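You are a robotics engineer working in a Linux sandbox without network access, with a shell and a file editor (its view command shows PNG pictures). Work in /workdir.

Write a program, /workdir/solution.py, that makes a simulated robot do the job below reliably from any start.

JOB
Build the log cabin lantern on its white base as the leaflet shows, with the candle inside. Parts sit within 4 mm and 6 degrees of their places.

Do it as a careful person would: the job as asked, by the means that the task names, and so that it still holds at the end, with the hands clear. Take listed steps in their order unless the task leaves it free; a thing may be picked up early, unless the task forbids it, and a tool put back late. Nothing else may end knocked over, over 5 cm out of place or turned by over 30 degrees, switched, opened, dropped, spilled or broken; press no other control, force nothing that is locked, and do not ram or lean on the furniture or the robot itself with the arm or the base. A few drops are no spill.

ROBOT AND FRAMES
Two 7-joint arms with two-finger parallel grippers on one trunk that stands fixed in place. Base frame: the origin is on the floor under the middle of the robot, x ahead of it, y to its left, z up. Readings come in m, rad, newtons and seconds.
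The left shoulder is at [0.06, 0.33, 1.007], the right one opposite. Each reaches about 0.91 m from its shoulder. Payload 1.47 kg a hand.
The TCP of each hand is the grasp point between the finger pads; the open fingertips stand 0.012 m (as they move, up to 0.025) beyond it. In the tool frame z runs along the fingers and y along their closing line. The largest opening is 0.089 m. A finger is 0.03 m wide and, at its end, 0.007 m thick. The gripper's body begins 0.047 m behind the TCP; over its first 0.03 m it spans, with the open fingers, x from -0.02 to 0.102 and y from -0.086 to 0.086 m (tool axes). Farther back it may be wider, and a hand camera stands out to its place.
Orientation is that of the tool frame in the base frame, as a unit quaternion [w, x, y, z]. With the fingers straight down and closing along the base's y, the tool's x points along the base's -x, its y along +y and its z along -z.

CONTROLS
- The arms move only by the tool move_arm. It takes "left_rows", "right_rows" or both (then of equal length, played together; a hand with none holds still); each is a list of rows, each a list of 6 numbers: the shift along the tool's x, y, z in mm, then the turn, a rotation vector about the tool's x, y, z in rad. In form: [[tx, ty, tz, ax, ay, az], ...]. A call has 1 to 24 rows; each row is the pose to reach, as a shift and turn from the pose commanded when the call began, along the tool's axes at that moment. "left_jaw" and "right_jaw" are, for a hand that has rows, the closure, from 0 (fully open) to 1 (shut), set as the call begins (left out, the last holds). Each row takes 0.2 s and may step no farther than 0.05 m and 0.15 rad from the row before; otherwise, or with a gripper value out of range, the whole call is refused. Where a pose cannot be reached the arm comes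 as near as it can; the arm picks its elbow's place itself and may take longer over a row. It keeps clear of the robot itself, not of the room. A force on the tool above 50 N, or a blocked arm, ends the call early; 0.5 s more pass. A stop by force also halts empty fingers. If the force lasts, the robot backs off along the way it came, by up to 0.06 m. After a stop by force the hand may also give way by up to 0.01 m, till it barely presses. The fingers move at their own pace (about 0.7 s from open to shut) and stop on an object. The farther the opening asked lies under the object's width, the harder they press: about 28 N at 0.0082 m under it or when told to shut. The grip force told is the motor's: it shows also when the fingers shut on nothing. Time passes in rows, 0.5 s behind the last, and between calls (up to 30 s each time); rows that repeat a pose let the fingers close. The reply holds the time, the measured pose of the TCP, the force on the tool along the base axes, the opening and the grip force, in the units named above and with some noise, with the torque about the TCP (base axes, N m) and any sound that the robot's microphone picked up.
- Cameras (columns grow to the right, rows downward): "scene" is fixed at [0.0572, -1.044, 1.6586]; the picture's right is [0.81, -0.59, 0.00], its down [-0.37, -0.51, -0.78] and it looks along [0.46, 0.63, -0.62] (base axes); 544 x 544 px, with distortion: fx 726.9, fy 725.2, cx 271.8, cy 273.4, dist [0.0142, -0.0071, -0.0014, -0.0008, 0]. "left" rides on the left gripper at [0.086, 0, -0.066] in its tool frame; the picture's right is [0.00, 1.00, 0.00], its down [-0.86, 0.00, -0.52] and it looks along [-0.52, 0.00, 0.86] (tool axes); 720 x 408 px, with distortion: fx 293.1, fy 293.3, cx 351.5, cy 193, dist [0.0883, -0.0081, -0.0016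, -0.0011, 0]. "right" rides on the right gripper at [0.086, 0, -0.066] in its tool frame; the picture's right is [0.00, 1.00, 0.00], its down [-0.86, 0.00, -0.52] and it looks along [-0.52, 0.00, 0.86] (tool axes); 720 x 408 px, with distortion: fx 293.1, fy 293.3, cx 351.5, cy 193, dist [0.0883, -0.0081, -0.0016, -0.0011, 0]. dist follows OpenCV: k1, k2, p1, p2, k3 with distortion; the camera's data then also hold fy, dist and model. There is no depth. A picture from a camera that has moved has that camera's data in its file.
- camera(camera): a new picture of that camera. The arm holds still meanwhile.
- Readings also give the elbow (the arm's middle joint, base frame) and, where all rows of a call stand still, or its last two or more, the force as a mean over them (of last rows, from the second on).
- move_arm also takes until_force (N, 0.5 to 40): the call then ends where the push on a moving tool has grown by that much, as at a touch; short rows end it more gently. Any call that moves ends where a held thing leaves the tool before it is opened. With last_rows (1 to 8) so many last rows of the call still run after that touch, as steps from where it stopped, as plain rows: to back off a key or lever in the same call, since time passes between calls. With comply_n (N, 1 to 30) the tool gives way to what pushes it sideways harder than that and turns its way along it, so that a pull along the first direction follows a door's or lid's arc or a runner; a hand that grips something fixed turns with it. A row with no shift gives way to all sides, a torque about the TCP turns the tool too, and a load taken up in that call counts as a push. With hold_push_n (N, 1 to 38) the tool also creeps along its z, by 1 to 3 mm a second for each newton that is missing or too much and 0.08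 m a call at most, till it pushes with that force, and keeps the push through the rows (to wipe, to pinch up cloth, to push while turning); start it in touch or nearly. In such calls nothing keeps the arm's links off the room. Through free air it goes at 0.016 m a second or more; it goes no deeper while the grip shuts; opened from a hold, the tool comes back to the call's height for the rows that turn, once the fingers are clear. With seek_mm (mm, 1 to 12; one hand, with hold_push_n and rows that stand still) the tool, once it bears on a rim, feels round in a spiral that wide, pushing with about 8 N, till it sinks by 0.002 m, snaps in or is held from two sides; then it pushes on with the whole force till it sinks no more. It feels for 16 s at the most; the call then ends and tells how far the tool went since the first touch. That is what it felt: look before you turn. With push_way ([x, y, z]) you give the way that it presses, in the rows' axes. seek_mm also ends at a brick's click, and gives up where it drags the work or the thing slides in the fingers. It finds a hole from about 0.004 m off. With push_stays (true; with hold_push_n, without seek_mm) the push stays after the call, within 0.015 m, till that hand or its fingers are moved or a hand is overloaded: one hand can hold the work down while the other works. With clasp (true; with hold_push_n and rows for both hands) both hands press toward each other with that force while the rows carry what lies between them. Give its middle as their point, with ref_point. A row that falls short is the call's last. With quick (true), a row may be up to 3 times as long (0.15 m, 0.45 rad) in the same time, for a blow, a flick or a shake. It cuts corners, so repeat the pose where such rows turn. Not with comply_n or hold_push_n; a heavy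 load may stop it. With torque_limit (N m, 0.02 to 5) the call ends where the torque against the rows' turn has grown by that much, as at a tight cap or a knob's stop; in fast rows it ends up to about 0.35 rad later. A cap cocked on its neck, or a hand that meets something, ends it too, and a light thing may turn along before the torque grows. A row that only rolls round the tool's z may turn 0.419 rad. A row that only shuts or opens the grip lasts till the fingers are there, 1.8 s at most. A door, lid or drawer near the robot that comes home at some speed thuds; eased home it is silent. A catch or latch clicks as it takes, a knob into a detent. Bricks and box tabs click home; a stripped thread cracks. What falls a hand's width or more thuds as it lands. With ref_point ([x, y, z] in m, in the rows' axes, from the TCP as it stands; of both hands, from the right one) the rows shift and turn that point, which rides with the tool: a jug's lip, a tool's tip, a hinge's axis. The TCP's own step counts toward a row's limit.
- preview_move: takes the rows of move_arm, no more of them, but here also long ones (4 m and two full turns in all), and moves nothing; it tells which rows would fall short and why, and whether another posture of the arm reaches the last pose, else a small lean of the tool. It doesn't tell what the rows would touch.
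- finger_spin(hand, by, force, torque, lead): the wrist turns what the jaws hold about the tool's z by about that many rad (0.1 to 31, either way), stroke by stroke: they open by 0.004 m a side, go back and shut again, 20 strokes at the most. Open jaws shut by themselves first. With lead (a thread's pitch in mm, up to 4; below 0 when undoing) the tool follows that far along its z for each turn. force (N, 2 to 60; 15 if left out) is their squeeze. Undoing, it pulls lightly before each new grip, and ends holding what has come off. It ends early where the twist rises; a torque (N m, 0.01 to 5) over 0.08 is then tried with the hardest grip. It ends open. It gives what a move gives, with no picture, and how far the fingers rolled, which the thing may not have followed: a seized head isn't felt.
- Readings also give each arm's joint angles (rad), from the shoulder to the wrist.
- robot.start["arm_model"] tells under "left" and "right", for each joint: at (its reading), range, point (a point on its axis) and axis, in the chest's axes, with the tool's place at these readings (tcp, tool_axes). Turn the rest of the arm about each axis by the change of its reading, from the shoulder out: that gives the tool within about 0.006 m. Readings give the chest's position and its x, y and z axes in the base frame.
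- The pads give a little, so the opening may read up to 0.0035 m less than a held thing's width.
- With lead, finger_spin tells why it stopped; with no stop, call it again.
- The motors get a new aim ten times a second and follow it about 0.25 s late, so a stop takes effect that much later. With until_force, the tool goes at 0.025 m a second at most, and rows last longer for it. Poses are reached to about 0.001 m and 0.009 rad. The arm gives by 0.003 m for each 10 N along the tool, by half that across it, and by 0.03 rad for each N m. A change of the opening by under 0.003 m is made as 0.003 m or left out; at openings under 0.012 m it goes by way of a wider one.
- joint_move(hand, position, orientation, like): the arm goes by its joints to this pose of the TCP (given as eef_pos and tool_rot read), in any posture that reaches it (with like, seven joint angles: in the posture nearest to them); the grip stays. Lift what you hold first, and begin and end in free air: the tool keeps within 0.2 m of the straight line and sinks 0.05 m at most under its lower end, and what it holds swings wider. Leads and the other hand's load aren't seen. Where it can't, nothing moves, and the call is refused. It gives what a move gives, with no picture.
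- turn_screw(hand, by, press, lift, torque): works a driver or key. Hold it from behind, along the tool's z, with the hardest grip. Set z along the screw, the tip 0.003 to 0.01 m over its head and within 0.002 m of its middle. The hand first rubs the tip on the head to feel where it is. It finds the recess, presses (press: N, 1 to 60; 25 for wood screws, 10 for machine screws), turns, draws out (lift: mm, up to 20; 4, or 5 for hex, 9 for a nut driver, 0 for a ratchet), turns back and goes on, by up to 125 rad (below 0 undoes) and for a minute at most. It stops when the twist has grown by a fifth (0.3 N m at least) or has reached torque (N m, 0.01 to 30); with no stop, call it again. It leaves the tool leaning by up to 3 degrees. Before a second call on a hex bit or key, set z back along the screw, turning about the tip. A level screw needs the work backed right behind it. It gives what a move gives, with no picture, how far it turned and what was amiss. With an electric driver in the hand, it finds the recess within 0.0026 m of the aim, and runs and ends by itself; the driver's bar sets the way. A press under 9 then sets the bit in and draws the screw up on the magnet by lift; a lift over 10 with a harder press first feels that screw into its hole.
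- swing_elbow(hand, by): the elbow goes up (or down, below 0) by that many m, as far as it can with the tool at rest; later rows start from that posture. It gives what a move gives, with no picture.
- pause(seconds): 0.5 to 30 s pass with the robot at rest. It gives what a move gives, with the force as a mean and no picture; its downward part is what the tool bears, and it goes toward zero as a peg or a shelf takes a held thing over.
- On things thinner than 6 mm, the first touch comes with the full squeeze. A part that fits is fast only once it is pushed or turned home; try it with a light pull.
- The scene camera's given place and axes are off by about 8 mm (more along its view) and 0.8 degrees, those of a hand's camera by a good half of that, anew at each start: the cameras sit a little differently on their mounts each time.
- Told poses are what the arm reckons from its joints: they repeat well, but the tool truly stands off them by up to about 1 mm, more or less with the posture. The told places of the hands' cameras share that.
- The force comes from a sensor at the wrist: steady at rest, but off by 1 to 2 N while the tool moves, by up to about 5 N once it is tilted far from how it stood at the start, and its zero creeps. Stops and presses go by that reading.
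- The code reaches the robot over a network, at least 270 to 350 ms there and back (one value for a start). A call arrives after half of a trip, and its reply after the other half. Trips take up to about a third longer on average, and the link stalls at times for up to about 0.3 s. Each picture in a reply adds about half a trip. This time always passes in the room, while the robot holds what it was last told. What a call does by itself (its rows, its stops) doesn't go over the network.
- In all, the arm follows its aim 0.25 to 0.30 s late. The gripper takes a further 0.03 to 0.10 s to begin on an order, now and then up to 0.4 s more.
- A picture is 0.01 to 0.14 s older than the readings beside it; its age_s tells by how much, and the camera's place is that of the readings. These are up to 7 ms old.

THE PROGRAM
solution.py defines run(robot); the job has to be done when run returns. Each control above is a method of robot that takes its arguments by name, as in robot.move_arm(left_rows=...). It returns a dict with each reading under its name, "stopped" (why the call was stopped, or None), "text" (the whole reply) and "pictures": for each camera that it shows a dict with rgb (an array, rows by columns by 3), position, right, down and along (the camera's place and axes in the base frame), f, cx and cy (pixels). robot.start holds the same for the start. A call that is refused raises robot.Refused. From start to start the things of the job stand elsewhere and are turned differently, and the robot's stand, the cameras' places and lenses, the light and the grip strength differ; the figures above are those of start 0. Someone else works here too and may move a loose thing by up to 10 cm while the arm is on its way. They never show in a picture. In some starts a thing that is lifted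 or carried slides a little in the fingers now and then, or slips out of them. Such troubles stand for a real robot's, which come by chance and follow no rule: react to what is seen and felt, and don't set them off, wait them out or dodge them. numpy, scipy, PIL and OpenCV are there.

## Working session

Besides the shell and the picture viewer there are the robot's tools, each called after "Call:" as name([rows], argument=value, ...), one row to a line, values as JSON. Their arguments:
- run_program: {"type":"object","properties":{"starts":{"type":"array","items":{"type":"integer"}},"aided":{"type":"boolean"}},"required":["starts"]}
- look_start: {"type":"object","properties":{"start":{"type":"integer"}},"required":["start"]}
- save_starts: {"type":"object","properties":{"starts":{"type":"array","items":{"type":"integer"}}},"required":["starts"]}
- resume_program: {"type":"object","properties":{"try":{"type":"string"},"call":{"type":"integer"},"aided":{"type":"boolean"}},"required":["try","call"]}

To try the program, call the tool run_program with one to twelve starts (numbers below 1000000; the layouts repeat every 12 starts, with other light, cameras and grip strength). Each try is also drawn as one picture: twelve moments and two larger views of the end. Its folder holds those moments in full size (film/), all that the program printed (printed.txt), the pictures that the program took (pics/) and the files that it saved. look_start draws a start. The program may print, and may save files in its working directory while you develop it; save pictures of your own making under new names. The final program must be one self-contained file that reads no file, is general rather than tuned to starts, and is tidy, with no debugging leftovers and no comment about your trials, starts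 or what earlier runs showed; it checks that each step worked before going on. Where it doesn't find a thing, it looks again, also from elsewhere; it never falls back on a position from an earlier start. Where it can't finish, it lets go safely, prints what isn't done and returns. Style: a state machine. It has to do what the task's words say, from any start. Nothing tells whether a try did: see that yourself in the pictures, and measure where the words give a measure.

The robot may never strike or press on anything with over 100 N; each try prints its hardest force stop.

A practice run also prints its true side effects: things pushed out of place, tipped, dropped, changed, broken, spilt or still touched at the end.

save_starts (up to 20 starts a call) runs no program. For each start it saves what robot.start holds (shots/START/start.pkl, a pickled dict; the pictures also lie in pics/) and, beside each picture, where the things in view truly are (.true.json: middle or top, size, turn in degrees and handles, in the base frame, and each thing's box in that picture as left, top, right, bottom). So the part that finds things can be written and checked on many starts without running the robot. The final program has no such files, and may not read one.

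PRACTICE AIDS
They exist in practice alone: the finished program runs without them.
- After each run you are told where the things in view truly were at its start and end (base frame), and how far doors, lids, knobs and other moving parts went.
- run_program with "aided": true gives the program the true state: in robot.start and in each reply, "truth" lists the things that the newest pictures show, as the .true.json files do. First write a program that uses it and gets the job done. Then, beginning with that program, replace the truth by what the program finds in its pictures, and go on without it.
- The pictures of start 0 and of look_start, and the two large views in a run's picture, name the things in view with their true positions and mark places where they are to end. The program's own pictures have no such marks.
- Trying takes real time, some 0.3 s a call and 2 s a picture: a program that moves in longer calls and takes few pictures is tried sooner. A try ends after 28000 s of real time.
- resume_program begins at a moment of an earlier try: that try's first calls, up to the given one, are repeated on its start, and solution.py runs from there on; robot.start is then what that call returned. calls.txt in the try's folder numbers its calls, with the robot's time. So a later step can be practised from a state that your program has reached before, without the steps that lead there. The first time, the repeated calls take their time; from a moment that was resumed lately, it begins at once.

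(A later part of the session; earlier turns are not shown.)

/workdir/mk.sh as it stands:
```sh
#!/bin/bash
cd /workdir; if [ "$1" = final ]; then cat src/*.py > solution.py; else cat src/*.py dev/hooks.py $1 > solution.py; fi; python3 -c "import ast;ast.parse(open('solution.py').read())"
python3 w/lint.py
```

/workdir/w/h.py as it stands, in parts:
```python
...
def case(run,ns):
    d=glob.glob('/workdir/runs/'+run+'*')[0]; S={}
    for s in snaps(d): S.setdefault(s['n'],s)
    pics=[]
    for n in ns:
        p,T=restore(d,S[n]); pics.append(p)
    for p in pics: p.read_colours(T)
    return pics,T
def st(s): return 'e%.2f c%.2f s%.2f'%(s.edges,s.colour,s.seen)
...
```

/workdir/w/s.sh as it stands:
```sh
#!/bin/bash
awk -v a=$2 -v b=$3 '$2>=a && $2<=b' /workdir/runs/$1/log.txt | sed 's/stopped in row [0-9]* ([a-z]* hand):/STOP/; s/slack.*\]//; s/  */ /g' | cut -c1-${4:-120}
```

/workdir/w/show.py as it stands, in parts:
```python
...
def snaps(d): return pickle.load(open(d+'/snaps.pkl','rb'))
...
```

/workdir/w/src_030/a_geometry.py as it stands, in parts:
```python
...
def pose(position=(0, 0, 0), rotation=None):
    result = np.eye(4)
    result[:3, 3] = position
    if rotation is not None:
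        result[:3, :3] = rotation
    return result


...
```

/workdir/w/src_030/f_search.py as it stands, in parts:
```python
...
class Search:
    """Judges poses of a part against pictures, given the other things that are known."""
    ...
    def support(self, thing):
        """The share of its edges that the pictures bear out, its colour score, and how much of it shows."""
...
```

```bash
cd /workdir && w/s.sh 030_start103 280 340 170; ls runs/030_start103 | head -30; tail -30 runs/030_start103/*.txt | cut -c1-220 | tail -60
```

```text
 614 280 move r 15 [ 716.6 -110. 865.7] F [0.4 0. 0.5] w22.6 STOP the force on the tool changed by as much as was asked; the
 614 280 height 0.5
 614 280 CENTRE
 614 280 RELEASE
 615 281 move r 1 [ 716.5 -110. 865.7] F [0.4 0. 0.1] w31.1 
 618 282 move r 7 [ 715.8 -110.6 915.3] F [0.4 0.2 0. ] w31.1 
 618 283 see gable e0.92 c0.76 s0.99 moved [-0.4 -0.1 0.2 0. 0. 0.4] 
 618 283 seated gable [ 0.2 -0.1 0.2 0. 0. 0.5]
 618 283 CHOOSE
 618 283 INSPECT
 620 284 join r 0 [ 643.4 -77.6 1092.7] F [-0.1 0. 0.4] w31.1 
 623 285 join r 0 [572. -43.8 870.2] F [0.1 0.3 0.3] w31.1 
 625 286 move r 1 [572.3 -43.8 870.4] F [0. 0.3 0.4] w88.8 
 628 288 join r 0 [ 571.9 -43.4 1029.8] F [0. 0.4 0.3] w88.8 
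 635 289 join r 0 [ 636.7 -176.7 969.2] F [ 0.5 0.5 -0.1] w88.8 
 637 290 join r 0 [ 636.7 -175.8 878.6] F [0.6 0.4 0.1] w88.8 
 637 291 insp ok dark log [ 0.4 0.9 -0.3 -1.6 -0. 0.3] e0.20 c0.62 s0.56 abs 1.3
 637 291 insp ok short log [-0.7 0. 0.2 1.2 -0.2 0. ] e0.53 c0.29 s0.50 abs 0.9
 637 291 insp ok short log [-0.1 0.2 0.3 1.1 -0.1 0.1] e0.53 c0.20 s0.26 abs 0.4
 637 291 insp ok gable [-0.3 0.4 0.2 0.2 -0. -0.2] e0.81 c0.71 s1.83 abs 0.5
 637 291 insp ok gable [ 0. 0.3 0.4 0. -0. 0.6] e0.82 c0.75 s1.84 abs 0.4
 637 291 CHOOSE
 637 291 plan ridge [ 878.2 -295.3 739.2] STAGE [ 600. -340. 740.] right z [ 6. -1. -8.] [ 6. 0. -8.] w 8 at [-2.7 -4.7 55.6] cost 5.9 cpu 0.2
 637 291 APPROACH
 642 292 move r 1 [ 636.7 -175.8 878.9] F [0.6 0.5 0. ] w16.3 
 644 293 join r 0 [ 636.8 -176.1 924.3] F [ 0.5 0.4 -0.2] w16.3 
 650 294 join r 0 [ 792.8 -298.4 884.6] F [ 0.2 -0.1 0.1] w16.3 
 652 295 join r 0 [ 873. -294.7 824.3] F [0.3 0. 0.2] w16.3 
 652 296 see ridge e0.62 c0.65 s0.49 moved [-0. -0.9 -0. -0. 0. 0.4] 
 652 296 GRASP
 655 297 move r 10 [ 871.2 -294.5 794.5] F [0.6 0.8 1.4] w16.6 
 657 298 move r 1 [ 871.3 -294.4 794.3] F [ 0.3 -0.5 0.9] w8.1 
 657 298 CARRY
 659 299 move r 7 [ 871. -295.5 844. ] F [ 0.4 -0.1 -0.4] w8.1 
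 662 300 join r 0 [ 594.4 -340.3 845.3] F [ 0.5 -0.2 -0.4] w8.1 
 662 300 LINE_UP
 662 301 see ridge e0.73 c0.50 s0.51 moved [ 0.3 -0.3 -2. -0.3 -0.5 -0.4] 
 666 302 move r 10 [ 594.2 -339.3 811.6] F [ 0.3 0. -0.3] w8.1 
 666 303 BASE [-5. 52.3 -0. -0. -0. 14.1]
 666 303 see ridge e0.75 c0.56 s0.52 moved [ 0.5 -0.3 -1.3 -0.6 -0.6 -0.4] 
 666 303 LOWER
 671 304 move r 18 [ 594.1 -339.5 794.5] F [ 0.2 -0.2 0.5] w8.1 STOP the force on the tool changed by as much as was asked; the
 671 304 height -0.3
 671 304 RELEASE
 672 305 move r 1 [ 594.2 -339.5 794.8] F [0.3 0.1 0.1] w16.6 
 674 306 move r 4 [ 594.2 -340. 824.4] F [ 0.3 -0.1 -0.1] w16.6 
 674 307 see ridge e0.64 c0.61 s0.53 moved [-0.4 -0.8 -0. -0. 0. 0.5] 
 674 307 CHOOSE
 674 307 CHOOSE
 674 307 CHOOSE
 674 307 CHOOSE
 674 307 CHOOSE
 674 307 plan ridge [ 599.6 -339.6 740. ] final [767.8 -36.9 861.2] left z [ 3. -6. -8.] [ 1. -6. -8.] w 18 at [-41.3 -0. 33.7] cost 1.2 cpu 0.0
 674 307 APPROACH
 679 308 join r 0 [ 449.5 -449.5 980. ] F [0.7 0.1 0.1] w16.6 
 680 309 move l 1 [449.9 449.7 979.9] F [0.4 0. 0.4] w27.4 
 684 310 join l 0 [ 527. -243.2 1063.7] F [ 1.2 -0.8 -0.3] w27.4 
 686 311 join l 0 [ 578.5 -304.3 813.6] F [ 0.3 -1.3 -0.1] w27.4 
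 686 312 see ridge e0.66 c0.79 s0.94 moved [-0.3 -0.4 -0. 0. 0. -0. ] 
 686 312 GRASP
 690 313 move l 13 [ 579.9 -303.8 771.2] F [ 1.2 -0.4 -0.6] w27.4 
 691 314 move l 2 [ 578.3 -303.7 773.6] F [ 1.3 -0.4 -0.5] w27.4 
 692 315 move l 1 [ 578.2 -303.7 773.6] F [ 1.3 -0.9 -0.2] w18.1 
 692 315 CARRY
 695 316 move l 7 [ 578. -303.6 823.5] F [ 1. 0. -0.7] w18.1 
 697 317 join l 0 [ 577.6 -304. 982.8] F [ 1.4 -0.3 -1. ] w18.1 
 700 318 join l 0 [758.2 2. 945. ] F [ 1. -0.5 -1.2] w18.1 
 704 319 join r 0 [625.6 -49.8 871.5] F [0.1 0. 0.3] w16.6 
 704 319 LINE_UP
 704 321 BASE [0. 0. 0. 0. 0. 0.]
 704 321 see ridge e0.78 c0.81 s1.60 moved [-0. 0.4 -0.4 0.4 0.1 -0.1] 
 711 322 move l 10 [759.4 3.5 911.7] F [ 0.8 -0.5 -0.9] w18.1 
 711 324 BASE [0. 0. 0. 0. 0. 0.]
 711 324 see ridge e0.84 c0.83 s1.59 moved [-0. 0.2 -0. 0.3 -0. -0. ] 
 711 324 LOWER
 717 325 move l 15 [760.1 3.4 910.6] F [ 1. -0.4 0.2] w18.1 STOP the force on the tool changed by as much as was asked; the c
 717 325 height 14.1
 721 326 move l 13 [757.8 3.1 910.5] F [ 0.1 -0.2 2.5] w18.1 
 723 327 move l 13 [758.9 2.5 910.3] F [ 0.2 -0.1 1.2] w18.1 STOP the force on the tool changed by as much as was asked; the c
 723 327 height 13.8
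 726 328 move l 13 [759.6 3.6 910.6] F [1.2 0.1 2.3] w18.1 
 728 329 move l 13 [760. 3.2 910.7] F [ 1.5 -0.1 1.2] w18.1 STOP the force on the tool changed by as much as was asked; the c
 728 329 height 14.2
 732 330 move l 13 [757.9 3. 910.6] F [-0.1 -0.7 2. ] w18.1 
 734 331 move l 13 [759.1 2.8 910.3] F [ 1. -0.8 0.8] w18.1 STOP the force on the tool changed by as much as was asked; the c
 734 331 height 13.8
 737 332 move l 13 [759.2 3.5 910.3] F [ 0.1 -0.1 2.1] w18.1 
 739 333 move l 13 [759.4 2.5 910.8] F [1. 0. 1.] w18.1 STOP the force on the tool changed by as much as was asked; the c
 739 333 height 14.3
 742 334 move l 5 [759. 3.6 935.8] F [ 1. -0.5 -1. ] w18.1 
 742 334 LINE_UP
 742 336 BASE [0. 0. 0. 0. 0. 0.]
 742 336 see ridge e0.80 c0.82 s1.61 moved [-0.1 0.1 0.3 0.1 0.2 -0. ] 
 748 337 move l 7 [759.8 3.6 911.7] F [ 0.8 -0.4 -1. ] w18.1 
 748 339 BASE [0. 0. 0. 0. 0. 0.]
 748 339 see ridge e0.79 c0.84 s1.60 moved [-0. -0.1 -0.1 -0.1 0. -0. ] 
 748 339 LOWER
 754 340 move l 16 [759.4 2.3 910.4] F [ 1.2 -0.5 0. ] w18.1 STOP the force on the tool changed by as much as was asked; the c
 754 340 height 14.2
calls.txt
film
film.png
log.txt
pics
printed.txt
snaps.pkl
solution.py
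state_020.pkl
state_035.pkl
state_043.pkl
state_059.pkl
state_077.pkl
state_084.pkl
state_099.pkl
state_113.pkl
state_121.pkl
state_138.pkl
state_143.pkl
state_151.pkl
state_167.pkl
state_175.pkl
state_190.pkl
state_204.pkl
state_212.pkl
state_228.pkl
state_245.pkl
state_253.pkl
state_269.pkl
state_283.pkltail: option used in invalid context -- 3
```

```bash
cd /workdir && cat w/h.py; cat w/show.py; sed -n 1,245p src/e_picture.py
```

```text
exec(open('/workdir/w/show.py').read().split("if __name__")[0])
def case(run,ns):
    d=glob.glob('/workdir/runs/'+run+'*')[0]; S={}
    for s in snaps(d): S.setdefault(s['n'],s)
    pics=[]
    for n in ns:
        p,T=restore(d,S[n]); pics.append(p)
    for p in pics: p.read_colours(T)
    return pics,T
def st(s): return 'e%.2f c%.2f s%.2f'%(s.edges,s.colour,s.seen)
class R_:
    Refused=KeyError
def job_at(run,n):
    d=glob.glob('/workdir/runs/'+run+'*')[0]; k=int(d.split('start')[-1])%12
    r=R_(); r.start=pickle.load(open('/workdir/shots/%d/start.pkl'%k,'rb')); j=Job(r); s=pickle.load(open(d+'/state_%03d.pkl'%n,'rb'))
    j.base=Thing('base',s['base']); j.leaflet=Thing('leaflet',s['leaflet']); j.mat=s['mat']; j.loose=[Thing(*a) for a in s['loose']]; j.lost=[Thing(*a) for a in s['lost']]
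    for seat,l in zip(j.seats,s['seats']):
        if l is not None: seat.part=Thing(seat.kind,s['base']@l); seat.part.ride(j.base); seat.part.anchor()
    for a,m,q,t,o in zip(j.arms,s['mounts'],s['joints'],s['tools'],s['openings']): a.mount.local=m; a.joints=q; a._stand(t); a.opening=o
    j.inspected=j.seated
    return j
exec(open('/workdir/w/dev.py').read())
def snaps(d): return pickle.load(open(d+'/snaps.pkl','rb'))
def pic_files(d):
    return [f for f in sorted(glob.glob(d+'/pics/*.png'),key=lambda f:int(os.path.basename(f).split('_')[0])) if not os.path.basename(f).startswith('000')]
def restore(d,s,cache={}):
    if d not in cache: cache[d]=[(f,told_tool(json.load(open(f[:-4]+'.json')))) for f in pic_files(d)]
    f=[f for f,t in cache[d] if np.abs(t-s['told']).max()<1e-6 and s['hand'] in f][0]
    p=load(f,{s['hand']:Guess(s['mount'])},s['opening']); p.tool.local=s['tool']
    return p,[Thing(a,b) for a,b in s['things']]
if __name__=='__main__':
    d=glob.glob('/workdir/runs/'+sys.argv[1]+'*')[0]; S={s['n']:s for s in snaps(d)}; ims=[]
    ns=[int(a) for a in sys.argv[2:] if a[0]!='-']
    for n in ns:
        n=min(S,key=lambda k:abs(k-n)); p,T=restore(d,S[n]); im=draw(p,[] if '-r' in sys.argv else T,2 if '-2' in sys.argv else 1); cv2.putText(im,str(n),(5,22),0,.7,(0,255,255),2); ims.append(im)
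    sheet(ims)


# --------------------------------------------------------------------------------------
# Pictures, and fitting the parts' edges to them
# --------------------------------------------------------------------------------------

TABLE = 740.0
WORK_AREA = np.array([(500, -620), (1000, -620), (1000, 560), (500, 560)])
WIDE_REACH = 7  # pixels; farther than this, edges are sought by colour instead of by contrast


def within(points, polygon, margin=0):
    """Which points lie, seen from above, that far inside an anticlockwise convex polygon."""
    outward = unit((np.roll(polygon, -1, 0) - polygon)[:, ::-1] * [1.0, -1.0])
    return np.all(points[..., :2] @ outward.T < np.sum(polygon * outward, 1) - margin, axis=-1)


@lru_cache(maxsize=None)
def pixel_rays(lens, height, width):
    """The rays of every second pixel, in the camera's frame, with z = 1."""
    fx, fy, cx, cy, *distortion = lens
    grid = np.mgrid[0:height:2, 0:width:2][::-1].reshape(2, -1).T.astype(float)
    flat = cv2.undistortPoints(grid[:, None], np.array([[fx, 0, cx], [0, fy, cy], [0, 0, 1]]),
                               np.array(distortion))[:, 0]
    return np.c_[flat, np.ones(len(flat))].reshape((height + 1) // 2, -1, 3)


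def told_tool(data):
    """The tool's pose that goes with a hand camera's picture, as the robot reckons it."""
    u, _, v = np.linalg.svd(np.c_[data["right"], data["down"], data["along"]])
    return pose(1000 * np.array(data["position"]), u @ v) @ inverse(CAMERA)


class Picture:
    """A hand camera's picture.

    `tool` and `mount` are guesses of the hand's pose and of how the camera sits off its
    place on it; `robot` lists (guess, solids) of the robot's parts that may be in view.
    """

    def __init__(self, data, tool, mount, robot):
        self.smooth = cv2.GaussianBlur(data["rgb"].astype(np.float32), (0, 0), 0.6)
        self.size = self.smooth.shape[:2]
        self.lens = (data["f"], data.get("fy", data["f"]), data["cx"], data["cy"], *data.get("dist", [0] * 5))
        self.tool, self.mount, self.robot = tool, mount, robot
        self.odds = None

    @cached_property
    def grain(self):
        """Edge directions as double angles, near full length where the edge is clear."""
        across, down = (cv2.Sobel(self.smooth, -1, *order, scale=1 / 8) for order in ((1, 0), (0, 1)))
        tensor = cv2.GaussianBlur(np.dstack([(across * across).sum(2), (down * down).sum(2),
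                                             (across * down).sum(2)]), (0, 0), 0.9)
        xx, yy, xy = tensor.transpose(2, 0, 1)
        return np.dstack([xx - yy, 2 * xy]) / (xx + yy + 60)[..., None]

    @property
    def pose(self):
        return self.tool.pose @ self.mount.local @ CAMERA

    @property
    def rays(self):
        return pixel_rays(self.lens, *self.size)

    def project(self, points):
        """Pixels of points given in the camera's frame, and which of them are in view."""
        fx, fy, cx, cy, k1, k2, p1, p2, k3 = self.lens
        depth = np.maximum(points[..., 2], 1)
        x, y = points[..., 0] / depth, points[..., 1] / depth
        r = np.minimum(x * x + y * y, 4)
        gain = 1 + r * (k1 + r * (k2 + r * k3))
        u = fx * (x * gain + 2 * p1 * x * y + p2 * (r + 2 * x * x)) + cx
        v = fy * (y * gain + 2 * p2 * x * y + p1 * (r + 2 * y * y)) + cy
        inside = (depth > 20) & (u > 3) & (u < self.size[1] - 4) & (v > 3) & (v < self.size[0] - 4)
        return np.stack([u, v], -1), inside

    def pixels(self, points):
        return self.project(apply(inverse(self.pose), points))

    def ground(self, height):
        """Where the rays of every second pixel meet the level plane at this height."""
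        rays = self.rays @ self.pose[:3, :3].T
        return self.pose[:3, 3] + rays * (height - self.pose[2, 3]) / np.minimum(rays[..., 2:], -0.01)

    def read_colours(self, things):
        """Sets the odds (-1 to 1) of each colour at every second pixel, judged against the grey mat."""
        logs = np.log(cv2.GaussianBlur(self.smooth, (0, 0), 0.8)[::2, ::2] + 4)
        unknown = self.render(things)[1] == MAT
        bare = unknown & (np.ptp(logs, axis=2) < 0.3) & (logs[..., 1] > 3.8)
        near, glaring = bare & within(self.ground(TABLE), WORK_AREA), logs[..., 0] > np.log(248)
        logs -= np.median(logs[near if near.sum() > 300 else bare | (bare.sum() < 300)], axis=0)
        red, blue, light = logs[..., 0] - logs[..., 1], logs[..., 2] - logs[..., 1], logs.mean(2)
        red = np.where(glaring, np.maximum(red, -0.55 * blue), red)
        grey = np.minimum(0.11 - np.abs(red), 0.12 - np.abs(blue))
        mat = (bare & (grey > 0) & (np.abs(light) < 0.35)).astype(np.float32)
        lighter = light - cv2.GaussianBlur(light * mat, (0, 0), 14) / (cv2.GaussianBlur(mat, (0, 0), 14) + 0.01)
        brown = red + blue - 0.12 * light
        margins = {MAT: [grey, (0.25 - np.abs(lighter)) / 2],
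                   WHITE: [0.15 - np.abs(red), blue + 0.1, (light - 0.3) / 3],
                   PALE: [red - 0.16, -brown, 0.55 - red],
                   DARK: [red - 0.18, brown, 0.62 - red],
                   RED: [red - 0.55, brown],
                   GREEN: [-0.09 - red],
                   CREAM: [red + 0.06, 0.2 - red, -0.06 - blue, (light + 0.35) / 3],
                   GREY: [grey, np.maximum(lighter - 0.1, -0.03) / 3, (0.65 - light) / 3],
                   BLACK: [(-0.6 - light) / 3]}
        self.odds = np.array([np.clip(np.min(margins[colour], axis=0) / 0.05, -1, 1)
                              for colour in sorted(margins)], np.float32)
        patches = ndimage.label((self.odds[[GREY, CREAM, WHITE]].max(0) > 0) & unknown)[0]
        self.odds[GREY][(patches > 0) & (np.bincount(patches.ravel())[patches] > 2000)] = -0.2

    def _solids(self, things):
        """Each solid that can hide something, with its pose in the camera's frame, a margin and its owner."""
        into = inverse(self.pose)
        for place, solids, margin, owner in ([(guess.pose, solids, 1.5, -1) for guess, solids in self.robot]
                                             + [(t.pose, t.shape.solids, -0.08, i) for i, t in enumerate(things)]):
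            for solid in solids:
                yield solid, into @ place, margin, owner

    def hidden(self, points, things):
        points = apply(inverse(self.pose), points)
        lengths, ways = np.linalg.norm(points, axis=1), unit(points)
        result = np.zeros(len(points), bool)
        for solid, place, margin, _ in self._solids(things):
            middle = apply(place, solid.middle)
            near = np.flatnonzero(~result & (middle @ middle - (ways @ middle) ** 2 < (solid.radius + 3) ** 2))
            if len(near):
                entry = solid.entry(inverse(place)[:3, 3], ways[near] @ place[:3, :3], margin)
                result[near] = entry < lengths[near] - 0.3
        return result

    def render(self, things):
        """Depth, colour and owner (an index into the things) of what is known, at every second pixel."""
        depth, colour, owner = (np.full(self.rays.shape[:2], value) for value in (np.inf, MAT, -1))
        for solid, place, margin, index in self._solids(things):
            corners = apply(place, solid.corners)
            if corners[:, 2].max() < 10:
                continue
            outline = self.project(corners)[0] / 2
            low, high = (np.clip(v, 0, 9999).astype(int) for v in (outline.min(0) - 9, outline.max(0) + 10))
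            window = np.s_[low[1]:high[1], low[0]:high[0]]
            rays = self.rays[window]
            if rays.size:
                entry = solid.entry(inverse(place)[:3, 3], rays.reshape(-1, 3) @ place[:3, :3],
                                    max(margin, 0.6)).reshape(rays.shape[:2])
                nearer = entry < depth[window]
                depth[window][nearer] = entry[nearer]
                colour[window][nearer], owner[window][nearer] = solid.colour, index
        return depth, colour, owner

    def agreement(self, things):
        """For each thing: the sum of the odds of its colours where it should show, and that area."""
        _, colour, owner = self.render(things)
        shown = (owner >= 0) & (colour != MAT)
        odds = np.take_along_axis(self.odds, colour[None], 0)[0]
        return np.array([np.bincount(owner[shown], weights, len(things)) for weights in (odds[shown], None)])

    def outlines(self, things, others=()):
        """For each thing, the indices of its edge points that should show."""
        found = []
        for thing in things:
            shape = thing.shape
            way = apply(inverse(thing.pose), self.pose[:3, 3]) - shape.points
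            left, right = np.sum(way * shape.left, 1), np.sum(way * shape.right, 1)
            index = np.flatnonzero((left * right < 0) | (shape.sharp & (left > 0) & (right > 0)))
            found.append(index[self.pixels(apply(thing.pose, shape.points[index]))[1]])
        points = np.vstack([apply(t.pose, t.shape.points[i]) for t, i in zip(things, found)])
        hidden = self.hidden(points, [*things, *(t for t in others if t not in things)])
        return [i[~h] for i, h in zip(found, np.split(hidden, np.cumsum([len(i) for i in found])))]

    def match(self, thing, index, reach):
        """Looks across each edge point for the picture's edge.

        Gives the points, how their pixels move across the edge per mm, the offsets found and weights.
        """
        place = thing.pose
        points = apply(place, thing.shape.points[index])
        pixels = self.pixels(points)[0]
        slopes = np.stack([self.pixels(points + 0.1 * axis)[0] - pixels for axis in np.eye(3)], 2) / 0.1
        along = np.einsum("nij,nj->ni", slopes, thing.shape.tangents[index] @ place[:3, :3].T)
        length, along = np.linalg.norm(along, axis=1), unit(along)
        across = along[:, ::-1] * [1, -1]
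        slopes = np.einsum("ni,nij->nj", across, slopes)
        steps = np.arange(-reach - 1, reach + 1.01, 0.5)
        line = pixels[:, None] + steps[:, None] * across[:, None]
        if reach > WIDE_REACH:
            contrast = self._colour_drops(thing, index, line, slopes)
        else:
            profile = sum(cv2.remap(self.smooth, (line + k * along[:, None]).astype(np.float32), None,
                                    cv2.INTER_CUBIC, borderMode=cv2.BORDER_REPLICATE) for k in (-1, 0, 1)) / 3
            contrast = np.linalg.norm(profile[:, 2:] - profile[:, :-2], axis=2)
        steps = steps[2:-2]
        before, here, after = contrast[:, :-2], contrast[:, 1:-1], contrast[:, 2:]
        peaks = np.where((here >= before) & (here > after), np.sqrt(here), 0) * np.exp(-1.2 * (steps / reach) ** 2)
        best = np.arange(len(index)), peaks.argmax(1)
        bow = np.minimum(before[best] - 2 * here[best] + after[best], -1e-6)
        offsets = steps[best[1]] + 0.25 * np.clip((before[best] - after[best]) / bow, -1, 1)
        weights = np.clip((here[best] - 4) / 10, 0, 1) * (peaks[best] > 0) * np.minimum(1, length / 1.5)
        return points, slopes, offsets, weights

    def _colour_drops(self, thing, index, line, slopes):
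        """Along lines across a thing's contour: how sharply its own colour ends there, going outward."""
        shape, into = thing.shape, inverse(thing.pose)
        way = apply(into, self.pose[:3, 3]) - shape.points[index]
        contour = np.sum(way * shape.left[index], 1) * np.sum(way * shape.right[index], 1) < 0
        outward = np.sign(np.sum(slopes @ into[:3, :3].T * (shape.left + shape.right)[index], 1)) * contour
        u, v = np.clip(line / 2 + 0.5, 0, np.array(self.odds.shape[:0:-1]) - 1).astype(int).transpose(2, 0, 1)
        odds = ndimage.gaussian_filter1d(self.odds[shape.edge_colours[index, None], v, u], 4, axis=1)
        return np.maximum(60 * outward[:, None] * (odds[:, :-2] - odds[:, 2:]), 0)


def leverage(frame, points, slopes):
    """How pixels move with a twist of the frame that carries the points."""
    slopes = slopes @ frame[:3, :3]
    return np.c_[slopes, np.cross(apply(inverse(frame), points), slopes)]


def fit(pictures, things, free, reaches=(5, 3, 2, 1.5, 1.5), others=()):
    """Moves the guesses in `free`, each within about its spread, till the things' edges lie on
    the pictures' edges."""
    columns = {guess: 6 * i + np.arange(6) for i, guess in enumerate(free)}
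    origins = {guess: inverse(guess.local if guess.nominal is None else guess.nominal) for guess in free}
    prior = np.concatenate(list(free.values())) ** -2.0
    for turn_number, reach in enumerate(reaches):
        if turn_number % 3 == 0:
            outlines = [picture.outlines(things, others) for picture in pictures]
        normal = np.diag(prior)
        pull = -prior * np.concatenate([to_twist(origins[guess] @ guess.local) for guess in free])
        for picture, indices in zip(pictures, outlines):
            for thing, index in zip(things, indices):
                frames = [(guess, guess.pose, 1) for guess in thing.lineage if guess is not picture.tool]
                frames += [(picture.tool, picture.tool.pose, -1)] * (picture.tool not in thing.lineage)
                frames += [(picture.mount, picture.tool.pose @ picture.mount.local, -1)]
                frames = [entry for entry in frames if entry[0] in free]
                if len(index) < 5 or not frames:
                    continue
                points, slopes, offsets, weights = picture.match(thing, index, reach)
                weights = weights / (1 + (offsets / (0.3 * reach)) ** 2)
                rows = np.hstack([sign * leverage(frame, points, slopes) for _, frame, sign in frames])
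                used = np.concatenate([columns[guess] for guess, _, _ in frames])
                normal[np.ix_(used, used)] += rows.T @ (rows * weights[:, None])
                pull[used] += rows.T @ (weights * offsets)
        step = np.linalg.solve(normal, pull)
        for guess in free:
            guess.local = guess.local @ from_twist(step[columns[guess]])
```

```bash
cd /workdir && cat src/f_search.py
```

```text
# --------------------------------------------------------------------------------------
# Finding parts in pictures
# --------------------------------------------------------------------------------------

FARTHEST = 965  # no hand reaches a part whose middle lies farther ahead
LOOK_ALIKES = {"pale log": "short log", "short log": "pale log"}


def ground_votes(pictures, colour):
    """A grid over the table, and in how many pictures each cell has this colour."""
    cells = np.mgrid[200:1400:4, -1100:1100:4].transpose(1, 2, 0)
    votes = np.zeros(cells.shape[:2], int)
    for picture in pictures:
        pixels, inside = picture.pixels(np.dstack([cells, np.full(votes.shape, TABLE)]))
        u, v = (pixels[inside] / 2).astype(int).T
        votes[inside] += picture.odds[colour, v, u] > 0.5
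    return cells, votes


def largest_patch(cells, chosen, counted):
    """The convex outline of the connected patch of chosen cells that has most counted ones."""
    labels, _ = ndimage.label(ndimage.binary_opening(chosen, iterations=2))
    sizes = np.bincount(labels[counted & (labels > 0)], minlength=1)
    if sizes.max() < 300:
        return None
    points = cells[labels == sizes.argmax()]
    return points[ConvexHull(points).vertices]


def find_mat(pictures):
    cells, votes = ground_votes(pictures, MAT)
    return largest_patch(cells, votes > 0, within(cells, WORK_AREA))


def find_leaflet(pictures, mat, known):
    """The leaflet, from the foot of the cream patch that hides the mat in every picture."""
    cells, cream = ground_votes(pictures, CREAM)
    hidden = (ground_votes(pictures, MAT)[1] < cream / 2) & within(cells, mat)
    outline = largest_patch(cells, ndimage.binary_closing(hidden, iterations=3), cream > 0)
    if outline is None:
        return None
    outline = cv2.approxPolyDP(outline[:, None].astype(np.int32), 10, True)[:, 0]
    sides = np.roll(outline, -1, 0) - outline
    foot = sides[:, 1].argmin()
    slant = np.degrees(np.arctan2(sides[foot, 0], -sides[foot, 1]))
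    leaflet = Thing("leaflet", pose((*(outline[foot] + sides[foot] / 2), TABLE)) @ turn(EZ, slant))
    places = np.array([leaflet.pose @ pose(y * EY) for y in range(-200, 201, 4)])
    scores, seen = Search(pictures, known).colour_score(leaflet.shape, places, 2500)
    leaflet.put(places[np.argmax(scores * seen)])
    fit(pictures, [leaflet], {leaflet: spread((10, 10, 0.1), (0.1, 0.1, 3))}, (12, 8, 5, 4, 3), known)
    return leaflet


def find_base(pictures, mat):
    search = Search(pictures, [])
    for _ in range(4):
        bases = [Thing("base", place) for place in search.propose("base", lambda p: within(p, mat), "upright")]
        bases += [Thing("base", base.pose @ turn(EZ, 180)) for base in bases]
        for base in bases:
            fit(pictures, [base], {base: spread((20, 20, 0.1), (0.02, 0.02, 10))}, (30, 30, 20, 12, 8, 6))
        scores = [search.colour_score(base.shape, base.pose[None], 600)[0][0] for base in bases]
        if max(scores, default=0) > 0.55:
            return bases[np.argmax(scores)]
    return None


def cells_of(points):
    """The cells of a height map that lie under the points."""
    return tuple(np.clip((points[..., i] + 800 * i) // 2, 0, 799).astype(int) for i in (0, 1))


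def height_map(things):
    heights = np.full((800, 800), TABLE)
    for thing in things:
        points = apply(thing.pose, np.vstack([thing.shape.skin, thing.shape.points]))
        np.maximum.at(heights, cells_of(points), points[:, 2])
    return heights


def at_rest(thing, others):
    """Whether the table and the other things bear a thing that lies like this."""
    points = apply(thing.pose, thing.shape.cloud)
    gaps = points[:, 2] - TABLE
    for other in others:
        if np.linalg.norm(other.middle - thing.middle) < other.shape.radius + thing.shape.radius:
            gaps = np.minimum(gaps, other.shape.distance(apply(inverse(other.pose), points)))
    contacts = points[gaps < max(gaps.min(), 0) + 1.5] - apply(thing.pose, thing.shape.skin.mean(0))
    return abs(gaps.min()) < 4.5 and (contacts @ circle(1, 0).T).max(0).min() > -5


def find_mount(picture):
    """Sets how far the camera is shifted on its hand, from the open fingers in its picture."""
    fingers = Thing("fingers", picture.tool.pose, Shape(hand_solids(WIDEST)[:4]))
    robot, picture.robot = picture.robot, []
    fit([picture], [fingers], {picture.mount: spread(4, 0.01)}, (40, 30, 20, 12, 8, 4, 3))
    picture.robot, picture.mount.nominal = robot, picture.mount.local


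class Search:
    """Judges poses of a part against pictures, given the other things that are known."""

    chance = np.random.default_rng(0)

    def __init__(self, pictures, known):
        self.pictures, self.known = pictures, list(known)
        self.drawn = [picture.render(known)[:2] for picture in pictures]

    def add(self, thing):
        self.known.append(thing)
        for picture, (depth, colour) in zip(self.pictures, self.drawn):
            new_depth, new_colour, _ = picture.render([thing])
            colour[new_depth < depth] = new_colour[new_depth < depth]
            np.minimum(depth, new_depth, out=depth)

    def colour_score(self, shape, poses, count=160):
        """How well each pose's skin matches unexplained colour, and how many views' worth of it shows.

        Grey stands out from the mat only where it faces up, and shaded white or cream looks like it.
        """
        skin, facing, colours = shape.skin[:count], shape.facing[:count], shape.colours[:count]
        total, seen = np.zeros((2, len(poses)))
        for picture, (depth, colour) in zip(self.pictures, self.drawn):
            into = (inverse(picture.pose) @ poses).astype(np.float32)
            middles = into[:, :3, :3] @ shape.middle + into[:, :3, 3]
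            near = np.flatnonzero(np.all(np.abs(middles[:, :2]) < middles[:, 2:] * [1.2, 0.7] + shape.radius, 1))
            turns = into[near, :3, :3].transpose(0, 2, 1)
            points = skin.astype(np.float32) @ turns + into[near, None, :3, 3]
            area = np.maximum(-np.sum(facing.astype(np.float32) @ turns * unit(points), 2), 0)
            area *= (colours != GREY) | (poses[near, 2, :3] @ facing.T > 0.4)
            pixels, inside = picture.project(points)
            u, v = np.where(inside[..., None], pixels / 2 + 0.5, 0).astype(int).transpose(2, 0, 1)
            gap, odds = depth[v, u] - points[..., 2], picture.odds[colours, v, u]
            explained = (colour[v, u] == colours) | (np.isin(colour[v, u], (WHITE, CREAM)) & (colours == GREY))
            odds = np.where(explained, np.where(gap < 6, -0.5, np.minimum(odds, 0.4)), odds)
            share = area * inside * (gap > -4) / (area.sum(1, keepdims=True) + 1e-6)
            total[near] += np.sum(share * odds, 1)
            seen[near] += share.sum(1)
        return total / (seen + 0.15), seen

    @staticmethod
    def _lay(shape, poses, relief):
        """Raises or lowers each pose till the part touches the height map.

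        Gives the poses, and by how far each one's middle overhangs what would bear it.
        """
        points = shape.cloud[::len(shape.cloud) // 300 + 1] @ poses[:, :3, :3].transpose(0, 2, 1)
        gaps = points[..., 2] + poses[:, 2:3, 3] - relief[cells_of(points + poses[:, None, :3, 3])]
        poses = poses.copy()
        poses[:, 2, 3] -= gaps.min(1)
        points -= (poses[:, :3, :3] @ shape.skin.mean(0))[:, None]
        slack = 6 * (gaps - gaps.min(1, keepdims=True))
        borne = np.min([(points @ way - slack).max(1) for way in circle(1, 0, sides=12)], axis=0)
        return poses, np.maximum(-borne - 5, 0)

    def _scatter(self, kind, count, lying):
        """Random poses that put a point of the part on a pixel of its colour."""
        shape, chance, rays = shape_of(kind), self.chance, []
        for picture, (depth, colour) in zip(self.pictures, self.drawn):
            spots = (picture.odds[shape.colour] > 0.6) & (colour != BLACK) & (colour != shape.colour)
            spots &= (colour == MAT) | (lying == "piled")
            ways = picture.rays[ndimage.binary_erosion(spots)] @ picture.pose[:3, :3].T
            rays.append(np.c_[np.tile(picture.pose[:3, 3], (len(ways), 1)), ways][ways[:, 2] < -0.2])
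        rays = np.vstack(rays)
        if not len(rays):
            return np.zeros((0, 4, 4))
        eyes, ways = np.split(chance.choice(rays, count), 2, axis=1)
        poses = from_twists(chance.uniform(0, 2 * np.pi, (count, 1)) * np.r_[0, 0, 0, EZ])
        if lying == "piled":
            tilts = chance.normal(size=(count, 6)) * spread(0, (40, 40, 0)) * chance.random((count, 1)) ** 2
            poses = poses @ from_twists(tilts)
        if lying != "upright":
            fallen = chance.random(count) < (0.6 if lying == "piled" else 1)
            poses[fallen] = poses[fallen] @ chance.choice(rests_of(kind), fallen.sum())
        poses[:, 2, 3] += TABLE + (lying == "piled") * 160 * chance.random(count) ** 1.5
        anchors = chance.choice(shape.skin[shape.colours == shape.colour], count)
        anchors = np.einsum("nij,nj->ni", poses[:, :3, :3], anchors) + poses[:, :3, 3]
        poses[:, :3, 3] += eyes + ways * (anchors[:, 2:] - eyes[:, 2:]) / ways[:, 2:] - anchors
        return poses

    def propose(self, kind, allowed, lying, count=4):
        """The best few distinct poses by colour, among those whose middles `allowed` accepts.

        A part may be sought lying "upright" or "fallen" on the table, or "piled" on anything.
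        """
        shape, piled = shape_of(kind), lying == "piled"
        relief = ndimage.grey_erosion(ndimage.grey_closing(height_map(self.known), 5), 2) if piled else None

        def judge(poses, samples):
            poses, overhangs = self._lay(shape, poses, relief) if piled else (poses, 0)
            middles = poses[:, :3, :3] @ shape.middle + poses[:, :3, 3]
            refused = ~allowed(middles) | (middles[:, 0] > FARTHEST)
            scores, seen = self.colour_score(shape, poses, samples)
            return poses, scores * seen / (seen + 0.5 * piled + 1e-6) - overhangs / 200 - refused

        poses = self._scatter(kind, 200000 if piled else 20000, lying)
        middles = poses[:, :3, :3] @ shape.middle + poses[:, :3, 3]
        chosen = allowed(middles) & (middles[:, 0] < FARTHEST)
        if piled:
            highest = ndimage.maximum_filter(relief, int(shape.radius))[cells_of(middles)]
            chosen &= highest > np.maximum(middles[:, 2] - 40, TABLE)
        poses = poses[chosen][:{"upright": 700, "fallen": 1500, "piled": 12000}[lying]]
        if not len(poses):
            return []
        poses, scores = judge(poses, 80)
        freedom = np.r_[1, 1, 0, np.array([2 * piled, 2 * piled, 1]) / shape.radius] * np.sqrt(shape.radius / 80)
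        for size, keep in ((14, 24), (12, 20), (10, 16), (7, 12), (5, 8), (3, 5), (2, 3), (1.2, 2)) * (1 + piled):
            poses = self._distinct(shape, poses, scores, (keep + count) * (1 + 2 * piled))
            moves = from_twists((self.chance.normal(size=(len(poses), 16, 6)) * size * freedom
                                 * (np.arange(16) > 0)[:, None]).reshape(-1, 6))
            poses = np.repeat(poses, 16, axis=0)
            middles = poses[:, :3, :3] @ shape.middle + poses[:, :3, 3]
            moves[:, :3, 3] += middles - np.einsum("nij,nj->ni", moves[:, :3, :3], middles)
            poses, scores = judge(moves @ poses, 160)
        return list(self._distinct(shape, poses[scores > 0.05], scores[scores > 0.05], count))

    @staticmethod
    def _distinct(shape, poses, scores, count):
        poses = poses[np.argsort(-scores)]
        marks = np.c_[poses[:, :3, :3] @ shape.middle + poses[:, :3, 3], 25 * poses[:, :3, 2], 25 * poses[:, 2, 0]]
        chosen, left = [], np.arange(len(poses))
        while len(left) and len(chosen) < count:
            chosen.append(left[0])
            left = left[np.linalg.norm(marks[left] - marks[left[0]], axis=1) > 6 + shape.radius / 4]
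        return poses[chosen]

    def align(self, thing, sizes, pivot=None):
        """Moves a thing, by up to about twice these sizes of twist about a pivot, onto edges and colour."""
        shape, views = thing.shape, []
        pivot = pose(shape.middle) if pivot is None else pivot
        for picture in self.pictures:
            index = picture.outlines([thing], self.known)[0]
            lengthwise = np.abs(shape.tangents[index, 0]) > 0.999
            index = np.r_[index[lengthwise][:50], index[~lengthwise][:70]]
            if len(index) > 10:
                ends = apply(thing.pose, shape.points[index] + 0.5 * np.array([[[0]], [[1]]]) * shape.tangents[index])
                x, y = unit(np.diff(picture.pixels(ends)[0], axis=0)[0]).T
                views.append((picture, shape.points[index], np.c_[y * y - x * x, -2 * x * y]))
        if not views:
            return
        twists = np.zeros((1, 6))
        for scale, children, keep in ((1, 500, 12), (0.4, 30, 8), (0.2, 30, 4), (0.1, 30, 2), (0.04, 40, 1)):
            steps = self.chance.normal(size=(len(twists), children, 6)) * (np.arange(children) > 0)[:, None]
            twists = (twists[:, None] + steps * scale * sizes).reshape(-1, 6)
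            poses = thing.pose @ pivot @ from_twists(twists) @ inverse(pivot)
            edges = 0
            for picture, points, directions in views:
                into = inverse(picture.pose) @ poses
                pixels = picture.project(points @ into[:, :3, :3].transpose(0, 2, 1) + into[:, None, :3, 3])[0]
                edges += np.sum(cv2.remap(picture.grain, pixels.astype(np.float32), None, cv2.INTER_LINEAR)
                                * directions, axis=(1, 2))
            scores = edges / sum(len(view[1]) for view in views) + 0.7 * self.colour_score(shape, poses)[0]
            scores -= 0.006 * np.sum((twists / np.maximum(sizes, 1e-6)) ** 2, 1)
            best = np.argsort(-scores)[:keep]
            twists = twists[best]
        thing.put(poses[best[0]])

    def settle(self, thing, lying):
        """Sharpens a rough pose and gives its support."""
        if lying == "piled":
            self.align(thing, spread(3, (10, 3, 3)))
        elif lying == "upright":
            self.align(thing, spread((4, 2, 0), (0, 0, 2)))
        else:
            self.align(thing, spread(1.5, (6, 1.5, 1.5)))
        sizes = spread((2, 2, 0.2), (0.1, 0.1, 2)) if lying == "upright" else spread(1.5, (8, 2, 2))
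        fit(self.pictures, [thing], {thing: sizes}, (3, 2, 1.5), self.known)
        return self.support(thing)

    def find_roll(self, log):
        """A log can lie rolled by any angle: sets the one at which its ends and notches match best."""
        def score(trial):
            total = 0
            for picture in self.pictures:
                index = picture.outlines([trial], self.known)[0]
                index = index[np.abs(trial.shape.points[index, 0]) > trial.shape.radius - 40]
                if len(index) > 3:
                    _, _, offsets, weights = picture.match(trial, index, 2)
                    total += np.sum(weights * np.exp(-(offsets / 0.9) ** 2) - 0.25)
            return total

        trials = [log]
        for roll in range(0, 180, 10):
            trials.append(Thing(log.kind, pose(-COURSE * EZ)))
            axis = trials[-1].carrier = Guess(log.pose @ pose(COURSE * EZ) @ turn(EX, roll))
            fit(self.pictures, trials[-1:], {axis: spread(1, (4, 0.5, 0.5))}, (3, 2, 1.5), self.known)
        alike = np.array([abs(trial.pose[:3, 2] @ log.pose[:3, 2]) > 0.99 for trial in trials])
        best = np.argmax([score(trial) for trial in trials] + 8 * alike)
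        if not alike[best]:
            log.put(trials[best].pose)

    def collect(self, kinds, allowed, lying, hints=()):
        """Finds as many as it can of the listed kinds, best supported first, and adds them to the known.

        Where there are hints, only poses near those are tried.
        """
        pool = [Thing(hint.kind, hint.pose) for hint in hints] or [
            Thing(kind, place) for kind in dict.fromkeys(kinds)
            for place in self.propose(kind, allowed, lying, kinds.count(kind) + (2 if lying == "upright" else 5))]
        supports = {thing: self.settle(thing, lying) for thing in pool}
        supports.update({hint: self.support(hint) for hint in hints})
        wanted, found = list(kinds), []
        for thing in sorted(supports, key=lambda t: -supports[t].worth):
            if not (supports[thing].convinces(0.1) and self.support(thing).convinces(0.1)):
                continue
            rivals = {thing: self.support(thing)}
            if LOOK_ALIKES.get(thing.kind) in wanted:
                for x in (-20, 20):
                    rival = Thing(LOOK_ALIKES[thing.kind], thing.pose @ pose(x * EX))
                    rivals[rival] = self.settle(rival, lying)
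            if lying == "upright":
                rivals = {t: s for t, s in rivals.items() if allowed(apply(t.pose, 0.9 * t.shape.corners)).all()}
            else:
                rivals = {t: s for t, s in rivals.items() if at_rest(t, self.known)}
            best = max(rivals, key=lambda t: rivals[t].worth, default=None)
            if best and best.kind in wanted and rivals[best].convinces():
                if best.kind.endswith("log"):
                    self.find_roll(best)
                wanted.remove(best.kind)
                found.append(best)
                self.add(best)
        return found

    def support(self, thing):
        """The share of its edges that the pictures bear out, its colour score, and how much of it shows."""
        hits, counts = np.zeros(2), np.zeros(2)
        for picture in self.pictures:
            index = picture.outlines([thing], self.known)[0]
            if len(index) > 5:
                _, _, offsets, weights = picture.match(thing, index, 2)
                lengthwise = (np.abs(thing.shape.tangents[index, 0]) > 0.999).astype(int)
                hits += np.bincount(lengthwise, np.minimum(2 * weights, 1) * (np.abs(offsets) < 0.9), 2)
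                counts += np.bincount(lengthwise, minlength=2)
        share = np.min((hits + 10 * hits.sum() / (counts.sum() + 10)) / (counts + 10))
        colour, seen = self.colour_score(thing.shape, thing.pose[None], 600)
        return Support(share, colour[0], seen[0])


@dataclass
class Support:
    edges: float
    colour: float
    seen: float

    @property
    def worth(self):
        return self.edges + 0.5 * self.colour

    def convinces(self, grace=0.0):
        return self.edges + grace >= 0.45 and self.worth + grace >= 0.75 and self.seen > 0.3

    @property
    def absent(self):
        return self.seen > 0.2 and self.worth < 0.5
```

```bash
cd /workdir && ./mk.sh && cat w/dev.py | head -40; cat > w/t60.py <<'E'
exec(open('/workdir/w/h.py').read())
d=glob.glob('/workdir/runs/030_start103')[0]
print([s['n'] for s in snaps(d) if 285<s['n']<400])
for ns in ([301],[303],[307],[312],[320,321],[323,324]):
    pics,T=case('030_start103',ns)
    b=T[0]; print(ns,b.kind,b.pose[:3,3],np.degrees(np.arctan2(b.pose[1,0],b.pose[0,0])),st(Search(pics,T[1:]).support(b)))
pics,T=case('030_start103',[391]); b=T[0]; print(b.pose[:3,3],np.degrees(np.arctan2(b.pose[1,0],b.pose[0,0])))
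E
OMP_NUM_THREADS=1 python3 w/t60.py; python3 w/show.py 030_start103 303 320 321 391
```

```text
defined twice []
unused []
long [] lines 2383
import json,glob,os,pickle,time,re,sys
for f in sorted(glob.glob('/workdir/src/*.py')): exec(compile(open(f).read(),f,'exec'))
np.set_printoptions(precision=2,suppress=True,linewidth=170,legacy='1.25')
def load(f,mounts,opening=88.8):
    f=f.replace('.png','')
    d=json.load(open(f+'.json')); d['rgb']=cv2.imread(f+'.png')[:,:,::-1].copy()
    t=Guess(carrier=Guess(told_tool(d)),nominal=np.eye(4))
    p=Picture(d,t,mounts['left' if 'left' in f else 'right'],[(t,hand_solids(round(opening))[:6])]); p.name=f; p.rgb=d['rgb']
    return p
def draw(p,things,f=1,crop=None,gamma=0.8):
    im=cv2.resize((255*(p.rgb[:,:,::-1]/255.)**gamma).astype(np.uint8),None,fx=f,fy=f,interpolation=cv2.INTER_CUBIC)
    if things:
      for t,i in zip(things,p.outlines(things)):
        for u in p.pixels(apply(t.pose,t.shape.points[i]))[0]:
            x,y=np.round((u+.5)*f-.5).astype(int); im[y:y+1+(f>1.5),x:x+1+(f>1.5)]=(255,255,0)
    if crop: im=im[int(crop[2]*f):int(crop[3]*f),int(crop[0]*f):int(crop[1]*f)]
    return im
def sheet(ims,out='/workdir/w/a.png',w=1440):
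    rows=[[]]
    for im in ims:
        if rows[-1] and sum(r.shape[1] for r in rows[-1])+im.shape[1]>w: rows.append([])
        rows[-1].append(im)
    R=[]
    for row in rows:
        o=np.zeros((max(r.shape[0] for r in row),w,3),np.uint8); x=0
        for r in row: o[:r.shape[0],x:x+r.shape[1]]=r[:,:w]; x+=r.shape[1]
        R.append(o)
    cv2.imwrite(out,np.vstack(R))
NAMES={'cabin base':'base','battery candle':'candle','long dark log':'dark log','long pale log':'pale log','short log':'short log','gable':'gable','ridge beam':'ridge','roof board':'board'}
def P(x,y,yaw,z=740): return pose((x,y,z))@turn(EZ,yaw)
def truth(k):
    out=[]
    for f in sorted(glob.glob('/workdir/shots/%d/pics/*.true.json'%(k%12))):
        for t in json.load(open(f))['things']:
            if t['name'] not in NAMES: continue
            c=1000*np.array(t['centre'])
            if not any(np.hypot(*(o.pose[:2,3]-c[:2]))<3 for o in out): out.append(Thing(NAMES[t['name']],P(c[0],c[1],t['yaw'])))
    return out
def survey_pics(k):
    M={h:Guess(nominal=np.eye(4)) for h in('left','right')}
[287, 291, 296, 301, 303, 307, 312, 320, 321, 323, 324, 335, 336, 338, 339, 353, 358, 363, 365, 367, 371, 373, 375, 377, 380, 382, 384, 386, 371, 373, 375, 377, 380, 382, 384, 386, 391, 397, 399]
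[301] base [721.26 -64.71 739.87] -91.06471084327079 e0.02 c-0.40 s0.37
[303] base [773.53 -61.05 739.76] -77.03428183728704 e0.83 c0.16 s0.12
[307] base [773.34 -61.19 739.76] -77.0734369189304 e0.50 c0.05 s0.15
[312] base [774.46 -61.23 739.76] -76.8609447304979 e0.88 c0.03 s0.01
[320, 321] base [773.5  -61.42 739.8 ] -76.96289222054551 e0.13 c-0.39 s0.30
[323, 324] base [773.17 -61.62 739.79] -77.1584000410509 e0.14 c-0.38 s0.31
[766.77 -68.05 740.12] -77.10402385105051
```

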